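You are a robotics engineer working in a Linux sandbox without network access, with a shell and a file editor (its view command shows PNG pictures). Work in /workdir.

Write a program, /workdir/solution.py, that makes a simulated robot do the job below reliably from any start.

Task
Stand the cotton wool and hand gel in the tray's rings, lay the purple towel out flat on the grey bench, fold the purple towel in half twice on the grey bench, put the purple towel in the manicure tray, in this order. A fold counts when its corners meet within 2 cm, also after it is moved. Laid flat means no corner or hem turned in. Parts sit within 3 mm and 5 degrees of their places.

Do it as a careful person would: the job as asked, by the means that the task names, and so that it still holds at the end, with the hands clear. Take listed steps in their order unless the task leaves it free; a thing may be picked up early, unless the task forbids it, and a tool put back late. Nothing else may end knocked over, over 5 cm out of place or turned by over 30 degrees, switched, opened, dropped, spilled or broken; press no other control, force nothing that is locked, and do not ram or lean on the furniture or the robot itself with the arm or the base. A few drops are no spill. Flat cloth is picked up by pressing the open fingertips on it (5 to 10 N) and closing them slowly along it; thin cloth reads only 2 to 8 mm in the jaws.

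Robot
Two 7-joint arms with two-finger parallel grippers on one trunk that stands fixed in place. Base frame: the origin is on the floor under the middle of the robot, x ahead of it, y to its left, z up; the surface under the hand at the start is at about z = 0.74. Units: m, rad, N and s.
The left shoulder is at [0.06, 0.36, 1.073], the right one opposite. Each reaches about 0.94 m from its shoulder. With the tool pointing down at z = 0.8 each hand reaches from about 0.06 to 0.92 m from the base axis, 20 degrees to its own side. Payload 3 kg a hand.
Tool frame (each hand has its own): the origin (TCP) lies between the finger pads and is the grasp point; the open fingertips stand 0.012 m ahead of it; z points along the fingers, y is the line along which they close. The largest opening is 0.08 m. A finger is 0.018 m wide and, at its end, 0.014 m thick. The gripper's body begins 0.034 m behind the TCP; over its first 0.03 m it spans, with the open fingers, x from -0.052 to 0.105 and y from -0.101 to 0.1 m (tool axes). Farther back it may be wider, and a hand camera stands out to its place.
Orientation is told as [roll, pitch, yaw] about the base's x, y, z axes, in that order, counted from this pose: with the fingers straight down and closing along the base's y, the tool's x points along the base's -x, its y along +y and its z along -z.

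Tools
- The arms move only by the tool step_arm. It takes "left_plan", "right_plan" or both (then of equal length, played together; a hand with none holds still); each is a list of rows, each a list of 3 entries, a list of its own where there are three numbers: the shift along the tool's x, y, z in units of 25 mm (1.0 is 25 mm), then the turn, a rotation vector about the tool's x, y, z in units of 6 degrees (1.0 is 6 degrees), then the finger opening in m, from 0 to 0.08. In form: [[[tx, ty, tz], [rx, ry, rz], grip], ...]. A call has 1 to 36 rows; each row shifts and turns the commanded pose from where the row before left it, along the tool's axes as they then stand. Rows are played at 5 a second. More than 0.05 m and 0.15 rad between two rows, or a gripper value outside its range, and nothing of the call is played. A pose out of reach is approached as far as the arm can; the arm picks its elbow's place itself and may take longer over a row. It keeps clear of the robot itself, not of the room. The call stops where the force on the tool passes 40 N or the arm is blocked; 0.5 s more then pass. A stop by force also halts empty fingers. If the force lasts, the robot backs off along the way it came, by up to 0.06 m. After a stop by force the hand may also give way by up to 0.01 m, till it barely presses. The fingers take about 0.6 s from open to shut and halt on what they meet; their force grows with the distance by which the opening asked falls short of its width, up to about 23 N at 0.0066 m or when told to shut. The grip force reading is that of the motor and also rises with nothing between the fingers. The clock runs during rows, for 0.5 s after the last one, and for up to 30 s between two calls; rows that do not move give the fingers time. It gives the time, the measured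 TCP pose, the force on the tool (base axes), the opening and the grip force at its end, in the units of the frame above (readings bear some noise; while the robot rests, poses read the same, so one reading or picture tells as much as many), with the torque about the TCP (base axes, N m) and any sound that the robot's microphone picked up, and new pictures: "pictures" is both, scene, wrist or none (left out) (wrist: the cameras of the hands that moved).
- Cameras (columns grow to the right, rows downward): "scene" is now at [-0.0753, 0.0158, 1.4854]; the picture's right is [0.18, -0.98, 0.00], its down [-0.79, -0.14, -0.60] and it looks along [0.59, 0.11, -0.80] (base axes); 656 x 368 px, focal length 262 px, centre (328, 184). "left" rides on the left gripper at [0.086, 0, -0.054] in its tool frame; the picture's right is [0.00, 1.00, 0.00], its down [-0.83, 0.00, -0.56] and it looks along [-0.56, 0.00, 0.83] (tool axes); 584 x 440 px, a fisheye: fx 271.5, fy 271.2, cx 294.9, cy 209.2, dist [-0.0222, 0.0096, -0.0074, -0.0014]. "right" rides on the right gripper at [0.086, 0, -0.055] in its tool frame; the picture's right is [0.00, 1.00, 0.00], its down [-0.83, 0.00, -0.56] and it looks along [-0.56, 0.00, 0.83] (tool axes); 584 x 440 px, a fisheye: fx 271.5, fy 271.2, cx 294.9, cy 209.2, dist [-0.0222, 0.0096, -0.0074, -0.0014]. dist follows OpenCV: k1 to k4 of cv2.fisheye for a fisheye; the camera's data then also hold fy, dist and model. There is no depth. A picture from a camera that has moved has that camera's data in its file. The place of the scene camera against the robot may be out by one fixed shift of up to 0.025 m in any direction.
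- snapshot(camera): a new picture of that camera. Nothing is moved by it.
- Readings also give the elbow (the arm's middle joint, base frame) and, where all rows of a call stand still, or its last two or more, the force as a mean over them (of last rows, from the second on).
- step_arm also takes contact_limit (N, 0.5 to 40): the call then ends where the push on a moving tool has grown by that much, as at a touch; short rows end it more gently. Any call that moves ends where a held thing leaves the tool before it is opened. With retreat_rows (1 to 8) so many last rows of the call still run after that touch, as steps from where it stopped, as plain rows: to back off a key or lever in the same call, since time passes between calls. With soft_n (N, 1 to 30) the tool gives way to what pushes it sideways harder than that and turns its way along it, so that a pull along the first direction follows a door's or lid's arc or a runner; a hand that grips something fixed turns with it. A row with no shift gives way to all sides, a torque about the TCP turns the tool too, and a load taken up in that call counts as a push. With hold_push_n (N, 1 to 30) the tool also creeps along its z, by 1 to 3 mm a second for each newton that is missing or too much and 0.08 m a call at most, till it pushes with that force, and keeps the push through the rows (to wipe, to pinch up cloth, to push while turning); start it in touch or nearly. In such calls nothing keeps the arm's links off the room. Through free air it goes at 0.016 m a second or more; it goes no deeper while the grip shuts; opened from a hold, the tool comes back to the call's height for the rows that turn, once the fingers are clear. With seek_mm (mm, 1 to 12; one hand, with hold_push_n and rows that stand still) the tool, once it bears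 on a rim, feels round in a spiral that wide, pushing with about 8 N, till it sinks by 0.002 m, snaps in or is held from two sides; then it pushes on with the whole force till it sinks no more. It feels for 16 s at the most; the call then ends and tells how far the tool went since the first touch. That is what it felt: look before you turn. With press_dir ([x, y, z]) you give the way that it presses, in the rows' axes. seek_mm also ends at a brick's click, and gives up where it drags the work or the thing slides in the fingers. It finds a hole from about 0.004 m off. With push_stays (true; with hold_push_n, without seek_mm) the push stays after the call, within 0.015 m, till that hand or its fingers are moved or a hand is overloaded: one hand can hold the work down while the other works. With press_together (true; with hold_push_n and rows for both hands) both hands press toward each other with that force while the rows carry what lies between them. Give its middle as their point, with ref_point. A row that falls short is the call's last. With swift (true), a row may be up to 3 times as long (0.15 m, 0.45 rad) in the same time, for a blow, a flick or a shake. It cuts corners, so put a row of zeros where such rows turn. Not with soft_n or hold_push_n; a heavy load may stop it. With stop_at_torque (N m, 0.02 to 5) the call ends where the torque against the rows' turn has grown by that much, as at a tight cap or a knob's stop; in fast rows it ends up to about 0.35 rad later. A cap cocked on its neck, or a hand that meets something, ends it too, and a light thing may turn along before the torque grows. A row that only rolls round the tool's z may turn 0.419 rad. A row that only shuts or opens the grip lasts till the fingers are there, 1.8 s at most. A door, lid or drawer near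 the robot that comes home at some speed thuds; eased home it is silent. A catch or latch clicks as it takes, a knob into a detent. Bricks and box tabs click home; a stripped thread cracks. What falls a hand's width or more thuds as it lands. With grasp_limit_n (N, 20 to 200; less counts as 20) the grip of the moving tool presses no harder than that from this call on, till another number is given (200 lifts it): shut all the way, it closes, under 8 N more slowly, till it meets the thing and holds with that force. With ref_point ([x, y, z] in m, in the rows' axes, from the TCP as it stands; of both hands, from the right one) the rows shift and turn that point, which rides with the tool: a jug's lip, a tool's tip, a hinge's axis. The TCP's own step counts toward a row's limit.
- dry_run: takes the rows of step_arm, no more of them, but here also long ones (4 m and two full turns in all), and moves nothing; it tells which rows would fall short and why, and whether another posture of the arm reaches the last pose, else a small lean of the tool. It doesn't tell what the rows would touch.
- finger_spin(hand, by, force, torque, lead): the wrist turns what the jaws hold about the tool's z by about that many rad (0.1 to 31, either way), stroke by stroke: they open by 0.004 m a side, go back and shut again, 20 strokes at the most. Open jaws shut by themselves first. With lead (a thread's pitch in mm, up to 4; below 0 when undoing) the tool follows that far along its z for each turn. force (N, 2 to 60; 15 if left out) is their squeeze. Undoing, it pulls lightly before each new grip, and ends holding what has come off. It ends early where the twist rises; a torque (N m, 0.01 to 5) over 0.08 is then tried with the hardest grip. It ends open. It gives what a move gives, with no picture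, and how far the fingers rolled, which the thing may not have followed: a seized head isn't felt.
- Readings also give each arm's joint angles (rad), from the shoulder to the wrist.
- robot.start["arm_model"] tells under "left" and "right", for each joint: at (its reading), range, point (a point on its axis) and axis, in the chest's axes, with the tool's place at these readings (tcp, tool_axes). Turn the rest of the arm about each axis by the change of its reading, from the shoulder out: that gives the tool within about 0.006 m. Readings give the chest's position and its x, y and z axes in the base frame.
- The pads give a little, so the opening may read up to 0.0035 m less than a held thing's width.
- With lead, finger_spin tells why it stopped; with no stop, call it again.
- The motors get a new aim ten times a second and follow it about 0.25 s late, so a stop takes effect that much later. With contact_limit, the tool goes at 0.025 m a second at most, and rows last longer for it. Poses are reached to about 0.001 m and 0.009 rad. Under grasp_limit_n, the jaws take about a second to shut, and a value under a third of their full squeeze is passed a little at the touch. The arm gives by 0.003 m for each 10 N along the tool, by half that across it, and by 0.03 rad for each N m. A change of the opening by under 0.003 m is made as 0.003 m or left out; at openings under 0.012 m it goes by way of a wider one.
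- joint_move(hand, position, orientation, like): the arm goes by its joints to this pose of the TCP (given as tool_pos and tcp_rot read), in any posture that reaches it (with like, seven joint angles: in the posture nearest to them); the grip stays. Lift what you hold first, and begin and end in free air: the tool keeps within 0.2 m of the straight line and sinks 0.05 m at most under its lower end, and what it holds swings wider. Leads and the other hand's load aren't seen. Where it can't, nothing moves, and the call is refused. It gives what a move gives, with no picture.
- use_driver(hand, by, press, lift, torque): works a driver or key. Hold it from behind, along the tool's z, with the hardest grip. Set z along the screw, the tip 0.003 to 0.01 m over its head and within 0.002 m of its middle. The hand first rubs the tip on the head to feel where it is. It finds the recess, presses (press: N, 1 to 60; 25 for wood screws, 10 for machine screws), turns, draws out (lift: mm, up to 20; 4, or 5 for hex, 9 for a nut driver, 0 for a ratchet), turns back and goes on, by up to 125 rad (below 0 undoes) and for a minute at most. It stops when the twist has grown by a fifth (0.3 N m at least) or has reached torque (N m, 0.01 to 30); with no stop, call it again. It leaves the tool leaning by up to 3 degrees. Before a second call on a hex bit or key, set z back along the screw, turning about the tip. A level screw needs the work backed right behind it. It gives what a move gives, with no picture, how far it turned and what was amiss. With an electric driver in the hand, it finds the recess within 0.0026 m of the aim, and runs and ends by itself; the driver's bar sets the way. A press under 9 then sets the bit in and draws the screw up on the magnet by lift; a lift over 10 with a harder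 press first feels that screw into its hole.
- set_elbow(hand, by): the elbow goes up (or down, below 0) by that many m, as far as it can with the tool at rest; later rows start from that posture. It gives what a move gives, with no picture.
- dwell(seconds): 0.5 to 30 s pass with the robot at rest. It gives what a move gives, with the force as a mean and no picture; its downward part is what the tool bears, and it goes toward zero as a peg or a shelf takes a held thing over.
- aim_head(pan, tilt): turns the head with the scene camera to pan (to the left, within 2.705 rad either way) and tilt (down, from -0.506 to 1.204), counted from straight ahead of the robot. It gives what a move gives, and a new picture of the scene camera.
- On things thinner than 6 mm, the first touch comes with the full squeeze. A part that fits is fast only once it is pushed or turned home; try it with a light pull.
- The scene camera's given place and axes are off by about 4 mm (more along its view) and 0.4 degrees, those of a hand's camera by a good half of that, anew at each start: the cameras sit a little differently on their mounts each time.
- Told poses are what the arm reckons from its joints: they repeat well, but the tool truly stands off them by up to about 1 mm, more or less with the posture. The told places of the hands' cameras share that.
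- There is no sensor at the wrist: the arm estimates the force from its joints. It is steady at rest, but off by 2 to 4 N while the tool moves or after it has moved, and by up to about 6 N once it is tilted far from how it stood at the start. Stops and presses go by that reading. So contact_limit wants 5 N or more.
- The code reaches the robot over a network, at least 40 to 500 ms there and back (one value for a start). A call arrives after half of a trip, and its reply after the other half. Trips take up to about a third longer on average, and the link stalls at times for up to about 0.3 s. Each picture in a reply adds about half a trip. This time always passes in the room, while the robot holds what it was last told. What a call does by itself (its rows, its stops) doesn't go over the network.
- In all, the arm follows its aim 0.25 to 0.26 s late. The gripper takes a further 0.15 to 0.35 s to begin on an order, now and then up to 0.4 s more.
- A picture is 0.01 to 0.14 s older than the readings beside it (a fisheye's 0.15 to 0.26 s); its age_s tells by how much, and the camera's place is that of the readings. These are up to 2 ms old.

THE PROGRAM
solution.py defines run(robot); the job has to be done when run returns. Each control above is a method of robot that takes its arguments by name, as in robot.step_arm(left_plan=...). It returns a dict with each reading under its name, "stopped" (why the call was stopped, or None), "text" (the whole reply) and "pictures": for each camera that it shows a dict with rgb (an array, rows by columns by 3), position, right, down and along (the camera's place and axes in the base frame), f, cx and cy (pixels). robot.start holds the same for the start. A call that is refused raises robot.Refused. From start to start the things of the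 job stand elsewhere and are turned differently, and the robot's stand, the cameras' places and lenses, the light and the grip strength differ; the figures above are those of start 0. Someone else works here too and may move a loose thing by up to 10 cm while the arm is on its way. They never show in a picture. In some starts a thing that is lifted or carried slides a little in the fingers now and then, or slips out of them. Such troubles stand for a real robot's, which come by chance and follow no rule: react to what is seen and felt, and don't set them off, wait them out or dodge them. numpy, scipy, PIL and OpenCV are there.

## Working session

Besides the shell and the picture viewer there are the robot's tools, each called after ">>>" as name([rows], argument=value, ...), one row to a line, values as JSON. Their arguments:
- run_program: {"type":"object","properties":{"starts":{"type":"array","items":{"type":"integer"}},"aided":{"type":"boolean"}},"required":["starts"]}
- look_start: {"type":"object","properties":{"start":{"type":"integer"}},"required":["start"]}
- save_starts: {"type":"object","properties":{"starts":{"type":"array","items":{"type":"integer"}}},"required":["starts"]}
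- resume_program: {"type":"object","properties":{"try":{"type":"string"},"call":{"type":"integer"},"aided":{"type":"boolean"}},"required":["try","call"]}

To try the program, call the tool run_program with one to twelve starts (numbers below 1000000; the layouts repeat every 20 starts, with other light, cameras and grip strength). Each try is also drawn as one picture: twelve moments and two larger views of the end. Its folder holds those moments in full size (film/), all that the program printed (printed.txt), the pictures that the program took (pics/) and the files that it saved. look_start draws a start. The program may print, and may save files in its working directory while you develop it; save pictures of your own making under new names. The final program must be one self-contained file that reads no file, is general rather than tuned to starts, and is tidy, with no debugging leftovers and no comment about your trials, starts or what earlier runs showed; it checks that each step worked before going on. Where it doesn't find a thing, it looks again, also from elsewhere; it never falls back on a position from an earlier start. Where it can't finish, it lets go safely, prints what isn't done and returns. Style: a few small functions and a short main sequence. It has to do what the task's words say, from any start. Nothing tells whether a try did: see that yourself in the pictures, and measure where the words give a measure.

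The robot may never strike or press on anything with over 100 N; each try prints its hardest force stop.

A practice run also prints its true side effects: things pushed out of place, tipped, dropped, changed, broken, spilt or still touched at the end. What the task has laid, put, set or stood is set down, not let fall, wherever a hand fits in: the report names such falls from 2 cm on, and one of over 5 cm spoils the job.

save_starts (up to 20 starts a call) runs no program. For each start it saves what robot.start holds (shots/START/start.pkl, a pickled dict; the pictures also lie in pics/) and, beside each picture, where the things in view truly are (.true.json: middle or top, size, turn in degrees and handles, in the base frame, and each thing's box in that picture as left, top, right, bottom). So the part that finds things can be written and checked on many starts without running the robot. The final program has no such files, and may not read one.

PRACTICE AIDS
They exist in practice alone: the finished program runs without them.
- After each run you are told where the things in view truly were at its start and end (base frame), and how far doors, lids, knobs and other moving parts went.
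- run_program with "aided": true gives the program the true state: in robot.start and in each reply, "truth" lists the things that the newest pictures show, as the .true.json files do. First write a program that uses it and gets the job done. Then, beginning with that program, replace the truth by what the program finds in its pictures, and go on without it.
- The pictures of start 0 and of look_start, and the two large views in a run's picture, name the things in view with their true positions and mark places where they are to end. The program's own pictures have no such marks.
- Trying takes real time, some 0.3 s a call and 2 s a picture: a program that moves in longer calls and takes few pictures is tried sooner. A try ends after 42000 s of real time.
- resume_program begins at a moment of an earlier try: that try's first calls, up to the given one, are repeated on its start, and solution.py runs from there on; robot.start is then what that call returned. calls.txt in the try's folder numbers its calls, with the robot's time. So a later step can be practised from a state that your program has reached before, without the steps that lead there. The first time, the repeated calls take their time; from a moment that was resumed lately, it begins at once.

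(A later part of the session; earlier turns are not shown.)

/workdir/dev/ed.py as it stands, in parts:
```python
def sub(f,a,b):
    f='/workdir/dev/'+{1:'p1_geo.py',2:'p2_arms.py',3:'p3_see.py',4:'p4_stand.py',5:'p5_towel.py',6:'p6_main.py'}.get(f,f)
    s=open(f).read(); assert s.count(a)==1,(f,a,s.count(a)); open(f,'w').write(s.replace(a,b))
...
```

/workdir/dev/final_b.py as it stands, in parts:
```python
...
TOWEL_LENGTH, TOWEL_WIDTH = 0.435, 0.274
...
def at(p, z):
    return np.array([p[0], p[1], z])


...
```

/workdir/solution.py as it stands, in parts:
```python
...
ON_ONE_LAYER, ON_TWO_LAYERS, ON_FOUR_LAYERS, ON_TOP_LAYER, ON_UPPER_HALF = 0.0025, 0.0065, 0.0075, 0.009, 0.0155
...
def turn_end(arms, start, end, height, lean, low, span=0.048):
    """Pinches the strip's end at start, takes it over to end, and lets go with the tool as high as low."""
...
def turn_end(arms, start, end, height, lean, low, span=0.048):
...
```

```bash
cd /workdir; ls dev | head -150; cat dev/mk.sh; wc -l dev/p*.py dev/final_b.py
```

```text
J.sh
L.py
S.sh
S2.sh
base.py
clean.py
cloth1.py
cloth2.py
cloth3.py
cloth4.py
cloth5.py
cloth6.py
crop.py
e1.py
e10.py
e11.py
e12.py
e13.py
e14.py
e15.py
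e2.py
e3.py
e4.py
e5.py
e6.py
e7.py
e8.py
e9.py
ed.py
fake.py
fake2.py
final_a.py
final_b.py
lay.py
lib0.py
lib1.py
m0.png
m1.png
m2.png
m3.png
mk.sh
mont.py
p1_geo.py
p2_arms.py
p3_see.py
p4_stand.py
p5_towel.py
p6_main.py
parts_a
pk.py
sh.py
shots.py
stand1.py
surveys.pkl
t1.py
t10.py
t11.py
t12.py
t13.py
t14.py
t15.py
t16.py
t17.py
t18.py
t19.py
t2.py
t20.py
t21.py
t22.py
t23.py
t24.py
t25.py
t26.py
t27.pk
t27.py
t28.py
t29.py
t3.py
t30.py
t31.py
t32.py
t33.py
t34.py
t35.py
t4.py
t40.py
t41.py
t42.py
t43.py
t44.py
t45.py
t46.py
t5.py
t50.py
t51.py
t52.py
t53.py
t6.py
t60.py
t61.py
t62.py
t63.py
t64.py
t65.py
t66.py
t67.py
t68.py
t69.py
t7.py
t8.py
t9.py
v.png
v2.png
vis0.py
vis1.py
vis2.py
wrap.py
x0.py
x1.py
x10.py
x11.py
x2.py
x3.py
x4.py
x5.py
x6.py
x7.py
x8.py
x9.py
xx.py
cd /workdir; cat dev/p1_geo.py dev/p2_arms.py dev/p3_see.py dev/p4_stand.py dev/p5_towel.py dev/p6_main.py > dev/clean.py
if [ "$1" = clean ]; then cp dev/clean.py solution.py; else cat dev/clean.py dev/wrap.py $1 > solution.py; fi; python3 -m py_compile solution.py && wc -l solution.py
  100 dev/p1_geo.py
   88 dev/p2_arms.py
  177 dev/p3_see.py
  217 dev/p4_stand.py
  281 dev/p5_towel.py
   56 dev/p6_main.py
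   26 dev/pk.py
  896 dev/final_b.py
 1841 total
```

```bash
cd /workdir; cat dev/p5_towel.py
```

```text
# ---------------------------------------------------------------- the towel

# The heights over the bench at which the fingertips press on the towel
ON_ONE_LAYER, ON_TWO_LAYERS, ON_FOUR_LAYERS, ON_TOP_LAYER, ON_UPPER_HALF = 0.0025, 0.0065, 0.0075, 0.009, 0.0155
ARC = np.radians([20, 50, 90, 125, 150, 168])


def towel_in(cam, near, z):
    seen = patches(cam, "purple", near, z)
    if not seen or area(seen[0]) < 0.008:
        raise Setback("the towel is not to be seen")
    return evenly(seen[0])


def look_at_towel(arms, near):
    """The towel's middle, and a picture from over it, with the fingers out of the way."""
    aim = near
    for offset in np.tile(VANTAGES[::-1], (2, 1)):
        hand = nearer_hand(aim)
        side = np.sign(MID_YAW[hand])
        cam = arms.look(hand, at(aim + 0.025 * side * Y, BENCH + 0.33), side * np.pi / 2)
        try:
            middle = box(towel_in(cam, aim, BENCH + 0.007))[0]
            if distance(middle, aim) < 0.035:
                return middle, cam
            aim = middle
        except Setback:
            aim = near + offset
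    raise Setback("the towel is not to be seen")


def look_at_stack(arms, near, way):
    """The folded towel's crease end, the way from there to its corners, and its size."""
    cam = arms.look("left", at(near - 0.15 * way, BENCH + 0.225), heading(way), 0.0)
    middle, way, size = box(towel_in(cam, near, BENCH + 0.013), way)
    return middle - way * size[0] / 2, way, size


def free_lane(arms, tray, near):
    """The y at which to lay the towel out: between the tray and what stands to the towel's right."""
    cam = arms.look("right", at(near, BENCH + 0.38))
    left = tray.middle[1] - np.abs(tray.way[::-1]) @ TRAY_SIZE / 2
    others = [outline[:, 1].max() for outline in patches(cam, "vivid", near, BENCH, 0.45)
              if outline[:, 1].max() < near[1] - 0.1 and 0.3 < outline[:, 0].mean() < 0.85]
    return (left + max([left - 0.5, *others])) / 2 + 0.03


def pinch(arms, grips, span, least=0.0012):
    """Presses the open fingertips on the cloth, closes them slowly along it and checks that they hold some.

    A grip is the point at which the tips are to meet, the tool's axes, and the way in which one finger
    sweeps up to the other; with no such way, both close in alike.
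    """
    def pose(hand, opening, rise=0.0):
        point, R, sweep = grips[hand]
        return point - sweep * opening / 2 - FINGERTIP * R[:, 2] + rise * UP, R, opening * (opening > 0.0141)

    closing = [*np.linspace(span, 0.005, round(span / 0.01) + 2)[1:], 0.005, 0.005]
    arms.travel({hand: pose(hand, span, 0.03) for hand in grips})
    arms.move({hand: [pose(hand, span)] for hand in grips}, speed=0.05)
    for _ in range(3):  # a call ends if the cloth loses touch with a finger: close on from there
        rest = [opening for opening in closing if opening <= max(0.005, *map(arms.opening, grips))]
        if not arms.play({hand: [pose(hand, opening) for opening in rest] for hand in grips}, "left the tool"):
            break
    arms.play({hand: [pose(hand, 0.005, rise) for rise in (0.0015, 0.003, 0.003)] for hand in grips})
    if min(map(arms.opening, grips)) < least:
        raise Setback("the towel is not in the fingers")


def edge_grip(point, inward, near_yaw):
    """The grip that sweeps one layer's edge inward, up to that point."""
    return at(point, BENCH + ON_ONE_LAYER), jaws_along(inward, near_yaw), at(inward, 0)


def hem_corners(outline, favour):
    """The two corners, left one first, that look most like the ends of a short hem, at best on the favoured side."""
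    def doubt(pair):
        run = (pair[1].index - pair[0].index) % len(outline) * 0.001
        return abs(run - TOWEL_WIDTH) / 0.015 + sum(
            max(0, np.degrees(c.angle) - 88) / 4 + max(0, c.blunt - 0.003) / 0.001 - c.tip @ favour / 0.2 for c in pair)

    pairs = [pair for pair in permutations(corners_of(outline), 2) if abs(pair[0].tip[1] - pair[1].tip[1]) > 0.15]
    if not pairs:
        raise Setback("no hem of the towel is to be seen")
    first, second = min(pairs, key=doubt)
    ends = [(first.tip, first.fore, first.back), (second.tip, second.back, second.fore)]
    return sorted(ends, key=lambda end: -end[0][1])


def lay_flat(arms, corners, lane):
    """Lifts the towel by two corners till it hangs free, and lays it down taut, away from the robot."""
    grips = {}
    for hand, (tip, hem, side) in zip(HANDS, corners):
        inward = left_of(hem) * np.sign(left_of(hem) @ side)
        grips[hand] = edge_grip(tip + 0.016 * hem + 0.03 * inward, inward, MID_YAW[hand])
    pinch(arms, grips, 0.04)

    def together(way, half=0.119, **options):
        arms.move({hand: [reachable(hand, np.array([x, lane + y, z]), jaws_along(X, MID_YAW[hand]), X, 0.26)
                          for x, z in way] for hand, y in zip(HANDS, (half, -half))}, **options)

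    together([(0.44, 0.88), (0.38, 1.05), (0.27, 1.2)], 0.113, speed=0.17, ease=5, rest=5)
    together([(0.285, 1.175), (0.345, 1.13), (0.43, 1.08), (0.52, 1.0), (0.61, 0.88), (0.675, 0.79), (0.70, 0.77),
              (0.725, 0.765)], 0.117, speed=0.15, ease=3)
    arms.move({hand: [(None, None, 0.035)] for hand in HANDS})
    together([(0.76, 0.766), (0.775, 0.79), (0.72, 0.88)], speed=0.1)


def arc(start, end, z, squash):
    """Points on a flattened half circle from start over to end, so that the cloth stays slack."""
    middle, half = (start + end) / 2, (end - start) / 2
    return [at(middle - half * k * np.cos(a), z + np.linalg.norm(half) * k * np.sin(a)) for a, k in zip(ARC, squash)]


def turn_over(arms, starts, ends, over, height):
    """Pinches a long edge at starts, left hand near and right hand far, and takes it over to ends, held taut."""
    along = unit(starts["right"] - starts["left"])
    taut = {"left": ends["left"] - 0.004 * along, "right": ends["right"] + 0.004 * along}

    def pose(hand, p, grip=None):
        return *reachable(hand, p, jaws_along(over, np.pi * (hand == "right")), along, 0.24), grip

    arms.move({"left": [([0.38, starts["left"][1] + 0.26, 0.9], axes(-0.5)), pose("left", at(starts["left"], CLEAR))],
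               "right": [reachable("right", at(starts["right"], 0.9), axes(2.4)),
                         pose("right", at(starts["right"], CLEAR))]})
    pinch(arms, {hand: (*pose(hand, at(starts[hand], BENCH + height))[:2], at(over, 0)) for hand in HANDS}, 0.052)
    arms.move({hand: [pose(hand, p) for p in arc(starts[hand], taut[hand], 0.76, (0.97, 0.92, 0.9, 0.94, 0.98, 1))]
               + [pose(hand, at(end, 0.767))] for hand, end in ends.items()}, speed=0.12, ease=2)
    arms.play({hand: [pose(hand, at(end + over * (opening - 0.004) / 2, 0.767), opening)
                      for opening in (0.016, 0.028, 0.04, 0.05, 0.05, 0.05)] for hand, end in ends.items()})
    brush = [(0.023, 0.773, 0.05), (0.068, 0.773, 0.03), (0.072, 0.8, 0.03), (0.02, 0.88, 0.03)]
    arms.move({hand: [pose(hand, at(end + s * over, z), grip) for s, z, grip in brush] for hand, end in ends.items()},
              speed=0.08)


def fold_lengthwise(arms, outline):
    """Takes the two right corners over to the left ones."""
    tips = [corner.tip for corner in corners_of(outline)]
    near_left, near_right, far_right, far_left = (min(tips, key=lambda t: distance(t, p)) for p in rectangle(outline))
    along = unit(far_left + far_right - near_left - near_right)
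    over = left_of(along)
    starts = {"left": near_right + 0.018 * along + 0.042 * over, "right": far_right - 0.018 * along + 0.042 * over}
    ends = {"left": near_left + 0.03 * along - 0.048 * over, "right": far_left - 0.011 * along - 0.034 * over}
    turn_over(arms, starts, ends, over, ON_ONE_LAYER)


def unfold_lengthwise(arms, outline):
    """Takes the strip's top layer back to the right."""
    near_left, _, _, far_left = rectangle(outline)
    along = unit(far_left - near_left)
    over = -left_of(along)
    starts = {"left": near_left + 0.032 * along + 0.045 * over, "right": far_left - 0.018 * along + 0.045 * over}
    ends = {"left": near_left + 0.022 * along + 0.232 * over, "right": far_left - 0.022 * along + 0.232 * over}
    turn_over(arms, starts, ends, over, ON_TOP_LAYER)


def turn_end(arms, start, end, height, lean, low, span=0.048):
    """Pinches the strip's end at start, takes it over to end, and lets go with the tool as high as low."""
    way = unit(end - start)
    hand = nearer_hand(max(start, end, key=lambda p: p[0]))
    R = jaws_along(way, MID_YAW[hand])
    pinch(arms, {hand: (at(start, BENCH + height), leaned(R, way, lean), at(way, lean))}, span, 0.005)
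    marks = zip([*arc(start, end, 0.765, (0.95, 0.87, 0.88, 0.94, 0.98, 1)), at(end, low)], (1, 0.8, 0.4, 0, 0, 0, 0))
    arms.move({hand: [reachable(hand, p, leaned(R, way, k * lean), X, 0.24) for p, k in marks]}, speed=0.14, ease=2)
    arms.move({hand: [(*reachable(hand, at(end + 0.012 * way, low), R, X, 0.24), 0.04)]}, speed=0.02, rest=1)
    brush = [(0.07, low), (0.082, 0.803), (0.02, 0.9)]
    arms.move({hand: [reachable(hand, at(end + s * way, z), R, X) for s, z in brush]}, speed=0.08)


def fold_across(arms, outline):
    """Takes the strip's near end over to its far end."""
    _, near_crease, far_crease, _ = rectangle(outline)
    along = unit(far_crease - near_crease)
    line = near_crease + 0.075 * left_of(along)
    ahead, aside = ((outline - line) @ way for way in (along, left_of(along)))
    edge = line + ahead[np.abs(aside) < 0.01].min() * along
    turn_end(arms, edge + 0.04 * along, edge + (TOWEL_LENGTH - 0.049) * along, ON_TWO_LAYERS, 0.1, 0.778)


def unfold_across(arms, outline, short):
    """Takes the upper two layers back toward the robot. The top one ends that far short."""
    near_left, _, _, far_left = rectangle(outline)
    along = unit(far_left - near_left)
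    edge, depth = far_left - 0.05 * left_of(along), np.clip(short + 0.025, 0.042, 0.07)
    turn_end(arms, edge - depth * along, edge - (TOWEL_LENGTH - depth) * along, ON_UPPER_HALF, 0, 0.768, depth + 0.008)


def shortfall(cam, outline, stage):
    """How far the top layer, told by its shadow, ends short of the side to which it was last folded."""
    near_left, _, far_right, far_left = rectangle(outline)
    side = unit((near_left if stage == 2 else far_right) - far_left)
    start, inward = far_left + (TOWEL_LENGTH / 2 if stage == 2 else 0.03) * side, left_of(side) * (-1) ** stage
    spots = np.stack(np.mgrid[0:0.05:0.001, -0.015:0.015:0.001], -1)
    points = np.insert(start + spots @ [inward, side], 2, BENCH + 0.001 + 0.003 * stage, -1)
    light = np.log(sample(cam, cam["rgb"], points).mean(axis=(1, 2)))
    rise = light[4:] - light[:-4]
    steps = np.flatnonzero((rise == maximum_filter1d(rise, 7)) & (rise > 0.08))
    return spots[steps.max(initial=0) + 2, 0, 0]


def slide_stack(arms, crease, way, tray, goal, outward):
    """Presses on the folded towel beside the tray and slides it, turning it first, till its crease end lies at goal."""
    hold = next((s for s in np.arange(0.05, 0.18, 0.01) if not tray.covers(crease + s * way, 0.025)), 0.18)

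    def pose(crease, way, z=0.767):
        return reachable("left", at(crease + hold * way, z), axes(heading(way)), way, 0.26)

    arms.travel({"left": (*pose(crease, way, 0.81), OPEN)})
    arms.move({"left": [pose(crease, way)]}, speed=0.06)
    if way @ outward < 0.8:
        arms.move({"left": [pose(crease, outward)]}, speed=0.1, ease=3)
        way = outward
    out = outward * max(0.0, (goal - crease) @ outward)
    arms.move({"left": [pose(crease + 0.8 * out, unit(way + outward)), pose(0.7 * (crease + out) + 0.3 * goal, outward),
                        pose(goal, outward)]}, speed=0.1, ease=2)
    arms.move({"left": [pose(goal, outward, 0.82)]}, speed=0.1)


def draw_in(arms, crease, way, tray, outward):
    """Pleats all four layers near the crease end, draws the towel over the rim into the well and smooths it."""
    well, yaw = tray.place(WELL_PLACE) + 0.005 * left_of(outward), -np.pi / 2 - tray.way[0]
    point = crease + 0.066 * way + 0.005 * left_of(way)
    pinch(arms, {"left": (at(point, tray.floor_at(point) + ON_FOUR_LAYERS), jaws_along(way, yaw), 0)}, OPEN, 0.012)

    def pose(s, z, grip=None):
        return *reachable("left", at(well + s * outward, z), jaws_along(outward, yaw), outward), grip

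    start = (point - well) @ outward
    way_in = [(start - 0.008, 0.8), (start - 0.03, 0.825), (-0.01, 0.812), (-0.04, 0.8), (-0.025, 0.78), (-0.02, 0.769)]
    arms.move({"left": [pose(*mark) for mark in way_in]}, speed=0.07, ease=2)
    openings = [*np.linspace(0.018, OPEN, 9)[1:], OPEN, OPEN]
    arms.play({"left": [pose(-0.011 - opening / 2, 0.769, opening) for opening in openings]})
    arms.move({"left": [pose(-0.053, 0.81), pose(-0.05, 0.9)]}, speed=0.08)


def stow(arms, near, tray):
    """Slides the folded towel to the end of the tray's well and draws it in."""
    way = X
    for _ in range(8):
        try:
            tray = survey(arms, tray.middle)[0]
            outward = left_of(tray.way) * np.sign(left_of(tray.way) @ (X - Y))
            goal = tray.place(WELL_PLACE) + (TRAY_SIZE[1] / 2 + 0.022) * outward
            crease, way, size = look_at_stack(arms, near, way)
            near = crease + way * size[0] / 2
            if tray.covers(near, 0) and tray.covers(crease + way * size[0], 0.01):
                return size
            if tray.covers(crease + 0.13 * way, 0) or distance(crease, goal) < 0.015 and way @ outward > 0.99:
                draw_in(arms, crease, way, tray, outward)
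                near = tray.place(WELL_PLACE)
            else:
                slide_stack(arms, crease, way, tray, goal, outward)
                near, way = goal + 0.11 * outward, outward
        except Setback:
            let_go(arms)
            near = look_at_towel(arms, near)[0]
    raise Setback("the towel could not be drawn into the tray")


def lies_as(outline, length, width, slack):
    """Whether the outline is a sharp-cornered rectangle of that size, with its length pointing away from the robot."""
    _, along, size = box(outline)
    if along @ X < 0.95 or np.abs(size - [length, width]).max() > 2 * slack:
        return False
    corners = rectangle(outline)
    sides = np.linalg.norm(corners - np.roll(corners, 1, axis=0), axis=1)
    blunt = max(np.linalg.norm(outline - corner, axis=1).min() for corner in corners)
    return np.abs(sides - [length, width] * 2).max() < slack and blunt < 0.7 * slack


def stage_of(cam, near, most):
    """The towel's stage (1 flat, 2 folded once, 3 folded twice, or else 0; no higher than most) and its outline."""
    shapes = [(TOWEL_LENGTH, TOWEL_WIDTH, 0.013), (TOWEL_LENGTH, TOWEL_WIDTH / 2, 0.03),
              (TOWEL_LENGTH / 2, TOWEL_WIDTH / 2, 0.04)]
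    for stage in range(most, 0, -1):
        outline = towel_in(cam, near, BENCH + 0.001 + 0.003 * stage)
        if lies_as(outline, *shapes[stage - 1]):
            return stage, outline
    return 0, towel_in(cam, near, BENCH + 0.004)
```

```bash
cd /workdir; cat dev/p6_main.py; cat dev/p2_arms.py
```

```text
# ---------------------------------------------------------------- the job

def fold_towel(arms, tray):
    """Does the step that the towel's shape calls for, till it lies folded twice. Gives its middle.

    A fold whose top layer has fallen short is undone, to be made anew.
    """
    near = rough_place(arms, "right", "purple")
    lane, reached, refolds = free_lane(arms, tray, near), 0, 0
    for attempt in range(20):
        try:
            near, cam = look_at_towel(arms, near)
            stage, outline = stage_of(cam, near, reached)
            reached = min(3, max(reached, stage + 1))
            short = shortfall(cam, outline, stage) if stage > 1 and refolds < 5 else 0
            if stage == 0:
                lay_flat(arms, hem_corners(outline, X if attempt % 2 else -X), lane)
                near = np.array([0.54, lane])
            elif stage == 1:
                fold_lengthwise(arms, outline)
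                near = near + TOWEL_WIDTH / 4 * Y
            elif stage == 2 and short > 0.0135:
                refolds += 1
                unfold_lengthwise(arms, outline)
                near = near - TOWEL_WIDTH / 4 * Y
            elif stage == 2:
                fold_across(arms, outline)
                near = near + TOWEL_LENGTH / 4 * X
            elif short > 0.0155:
                refolds += 1
                unfold_across(arms, outline, short)
                near = near - TOWEL_LENGTH / 4 * X
            else:
                return near
        except Setback:
            let_go(arms)
    raise Setback("the towel did not come to lie as it should")


def run(robot):
    arms = Arms(robot)
    left = ["stand the things in their rings", "lay out and fold the towel", "put the towel in the tray"]
    try:
        tray = stand_things(arms)
        left.pop(0)
        near = fold_towel(arms, tray)
        left.pop(0)
        if np.any(stow(arms, near, tray) > [0.29, 0.18]):
            raise Setback("the towel has come unfolded")
        arms.travel({})
    except (Setback, robot.Refused) as why:
        print(f"Not done: {'; '.join(left)} ({why})")
        with suppress(Setback, robot.Refused):
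            let_go(arms)

# ---------------------------------------------------------------- the arms

def split_yaw(hand, R):
    """The yaw of R, within that hand's range, and the lean that is left."""
    yaw = (heading(R[:, 1]) - MID_YAW[hand] + np.pi / 2) % (2 * np.pi) + MID_YAW[hand] - np.pi
    return yaw, Rotation.from_matrix(axes(yaw).T @ R).as_rotvec()


class Arms:
    """The robot with its latest readings. A pose is (place, axes, grip); what is None or left out stays as it was."""

    def __init__(self, robot):
        self.robot, self.now = robot, robot.start
        self.grip = dict.fromkeys(HANDS, OPEN)
        self.grey, self.mount = {}, {}

    def pos(self, hand):
        return np.array(self.now[hand + "_tool_pos"])

    def rot(self, hand):
        return axes(*self.now[hand + "_tcp_rot"][::-1])

    def opening(self, hand):
        return self.now[hand + "_opening"]

    def picture(self, hand):
        """The hand's latest picture. The first one, of mostly bare bench, serves to calibrate its camera."""
        cam = self.now["pictures"][hand]
        if hand not in self.grey:
            self.grey[hand], self.mount[hand] = commonest_tint(cam), mount_error(cam, self.pos(hand), self.rot(hand))
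        return dict(cam, grey=self.grey[hand], position=cam["position"] + self.rot(hand) @ self.mount[hand])

    def rows(self, hand, poses):
        p, R, rows = self.pos(hand), self.rot(hand), []
        for q, S, grip in poses:
            turn = Rotation.from_matrix(R.T @ S).as_rotvec()
            rows.append([(R.T @ (q - p) / 0.025).tolist(), (turn / np.radians(6)).tolist(), float(grip)])
            p, R = q, S
        return rows

    def play(self, paths, harmless=None, **options):
        """Plays a pose a row. Gives whether it was stopped, by a contact limit or for the harmless reason."""
        for i in range(0, max(map(len, paths.values())), 36):
            part = {hand: path[i:i + 36] for hand, path in paths.items()}
            self.now = self.robot.step_arm(**{h + "_plan": self.rows(h, part[h]) for h in part}, **options)
            self.grip.update({hand: path[-1][2] for hand, path in part.items()})
            if self.now["stopped"] and ("contact_limit" in options or harmless and harmless in self.now["stopped"]):
                return True
            if self.now["stopped"] or any(np.linalg.norm(self.pos(h) - part[h][-1][0]) > 0.025 for h in part):
                raise Setback(self.now["stopped"] or "a pose is out of reach")
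        return False

    def move(self, goals, speed=0.23, ease=1, rest=0, **options):
        """Takes the hands through their lists of poses, in step, then rests for some rows."""
        marks, grips = {}, {}
        for hand, poses in goals.items():
            way = [(self.pos(hand), self.rot(hand), self.grip[hand])]
            for pose in poses:
                way.append([old if new is None else new for old, new in zip(way[-1], (*pose, None, None))])
            marks[hand] = np.array([np.hstack([p, *split_yaw(hand, R)]) for p, R, _ in way])
            grips[hand] = [grip for _, _, grip in way]
        steps = np.diff(list(marks.values()), axis=1)
        shift = np.linalg.norm(steps[..., :3], axis=2)
        turn = np.abs(steps[..., 3]) + np.linalg.norm(steps[..., 4:], axis=2)
        ends = np.r_[0, np.cumsum(np.maximum(shift * 5 / speed, turn / 0.135).max(0) + 1e-3)]
        count = int(np.ceil(ends[-1]))
        times = np.cumsum(np.convolve(np.ones(count), np.ones(ease) / ease)) / count * ends[-1]
        times = np.r_[times, [ends[-1]] * rest] - 1e-9
        paths = {hand: [(row[:3], axes(row[3]) @ Rotation.from_rotvec(row[4:]).as_matrix(), grips[hand][leg])
                        for row, leg in zip(interp1d(ends, marks[hand], axis=0)(times), np.searchsorted(ends, times))]
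                 for hand in goals}
        return self.play(paths, **options)

    def travel(self, goals, **options):
        """Takes the hands up, over and down to one pose each. A hand without one is parked."""
        ways = {}
        for hand, (place, yaw) in PARKED.items():
            p, R, *grip = goals.get(hand, (np.array(place), axes(yaw)))
            up, over = (at(q, max(q[2], CLEAR)) for q in (self.pos(hand), p))
            ways[hand] = [reachable(hand, up, self.rot(hand)), (*reachable(hand, over, R), *grip), (p, R)]
        self.move(ways, **options)

    def look(self, hand, eye, yaw=0.0, pitch=0.4):
        """A picture from the hand's camera at eye."""
        R = axes(yaw, pitch)
        self.travel({hand: (*reachable(hand, eye - R @ CAMERA, R), OPEN)}, rest=2, pictures="wrist")
        return self.picture(hand)
```

```bash
cd /workdir; cp dev/final_b.py solution.py; cat > /tmp/e.py <<'EOF'
exec(open('/workdir/dev/ed.py').read())
sub(5,"def turn_end(arms, start, end, height, lean, low, span=0.048):","def turn_end(arms, start, end, height, lean, low, span=0.048, least=0.005):")
sub(5,"at(way, lean))}, span, 0.005)","at(way, lean))}, span, least)")
sub(5,"    turn_end(arms, edge - depth * along, edge - (TOWEL_LENGTH - depth) * along, ON_UPPER_HALF, 0, 0.768, depth + 0.008)",
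"    turn_end(arms, edge - depth * along, edge - (TOWEL_LENGTH - depth) * along, ON_UPPER_HALF, 0, 0.768,\n             span=depth + 0.008, least=0.0035)")
EOF
cat dev/ed.py; python3 /tmp/e.py; sh dev/mk.sh clean; awk 'length>120{print FILENAME": "FNR": "length}' solution.py; python3 -m pyflakes solution.py; python3 dev/fake2.py | tail -5; cp solution.py dev/final_c.py; md5sum solution.py
```

```text
def sub(f,a,b):
    f='/workdir/dev/'+{1:'p1_geo.py',2:'p2_arms.py',3:'p3_see.py',4:'p4_stand.py',5:'p5_towel.py',6:'p6_main.py'}.get(f,f)
    s=open(f).read(); assert s.count(a)==1,(f,a,s.count(a)); open(f,'w').write(s.replace(a,b))
def between(f,a,b,new):
    f='/workdir/dev/'+{1:'p1_geo.py',2:'p2_arms.py',3:'p3_see.py',4:'p4_stand.py',5:'p5_towel.py',6:'p6_main.py'}.get(f,f)
    s=open(f).read(); i=s.index(a); j=s.index(b,i) if b else len(s); open(f,'w').write(s[:i]+new+s[j:])
920 solution.py
seconds [275, 252, 274, 258, 249, 266, 247, 253, 252, 251, 249, 251, 249, 246, 253, 252, 250, 274, 252, 249]
('turn_over', 'left') 2 ['2:d0.690-0.718 y69..70', '14:d0.234-0.571 y-48..43']
('pinch', 'right') 3 ['3:d0.708-0.711 y149..149', '14:d0.711-0.714 y145..145', '14:d0.701-0.712 y146..147']
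3e48e0c50a75d084b368489aa8507234  solution.py
python3.13: No module named pyflakes
```

```bash
cd /workdir; ls; ls runs | tail -3; ls runs/044* | head -30; cat dev/t63.py; cat dev/t64.py
```

```text
__pycache__
dev
pics
runs
shots
solution.py
start0
045_start393
045_start402
045_start414
runs/044_start1012:
calls.txt
film
film.png
pics
printed.txt
solution.py

runs/044_start1013:
calls.txt
film
film.png
pics
printed.txt
solution.py

runs/044_start1014:
calls.txt
film
film.png
pics
printed.txt
solution.py

runs/044_start1015:
calls.txt
film
film.png
pics
printed.txt
# paste-free check of unaided runs: calls, printed text
import sys,glob
for d in sorted(glob.glob(f'/workdir/runs/{sys.argv[1]}_*')):
    print(d[-4:], sum(1 for _ in open(d+'/calls.txt')), repr(open(d+'/printed.txt').read()[:200]))
# top views from the pictures saved by a clean run: run:start:lastN
import sys,glob,json,os
exec(open('/workdir/dev/pk.py').read())
from PIL import Image
def cams(d):
    for f in sorted(glob.glob(f'/workdir/runs/{d}/pics/*.json')):
        if 'scene' in f or 'true' in f: continue
        c=json.load(open(f)); c['rgb']=np.array(Image.open(f[:-5]+'.png').convert('RGB')); yield os.path.basename(f)[:-5],c
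def towel_views(d):
    grey={}
    for n,c in cams(d):
        h=n[4:]
        if int(n[:3])>0 and h not in grey: grey[h]=commonest_tint(c)
        if h not in grey: continue
        c['grey']=grey[h]; p=np.array(c['position'])
        if not (abs(p[2]-1.07)<.012 or abs(p[2]-.965)<.012): continue
        s=patches(c,'purple',p,.75,.35,.002)
        if s and area(s[0])>.015 and distance(box(s[0])[0],p)<.25 and (p[2]<1 or distance(box(s[0])[0],p)<.08): yield n,c,box(s[0])[0]
if __name__=='__main__':
  ims=[]
  for a in sys.argv[1:]:
    r,s,k=a.split(':')
    for n,cam,c in list(towel_views(f'{r}_start{s}'))[-int(k):]:
        g=np.stack(np.mgrid[0.13:-0.13:-0.00125*.6,-0.24:0.24:0.00125*.8],-1)[...,::-1]+c
        g=np.stack(np.mgrid[0.14:-0.14:-0.001,-0.24:0.24:0.001],-1)[...,::-1]+c
        u,v=np.float32(project(cam,np.insert(g,2,0.755,-1))); im=cv2.remap(cam['rgb'],u,v,cv2.INTER_CUBIC)
        m=np.median(im[120:160,200:280,2]); im=np.uint8(np.clip((im*(150/m)-40)*1.5,0,255))
        cv2.putText(im,s+' '+n,(2,14),0,.5,(255,0,0)); ims.append(im)
  save(ims,cols=int(k) if int(k)>2 else 4,scale=.85)
```

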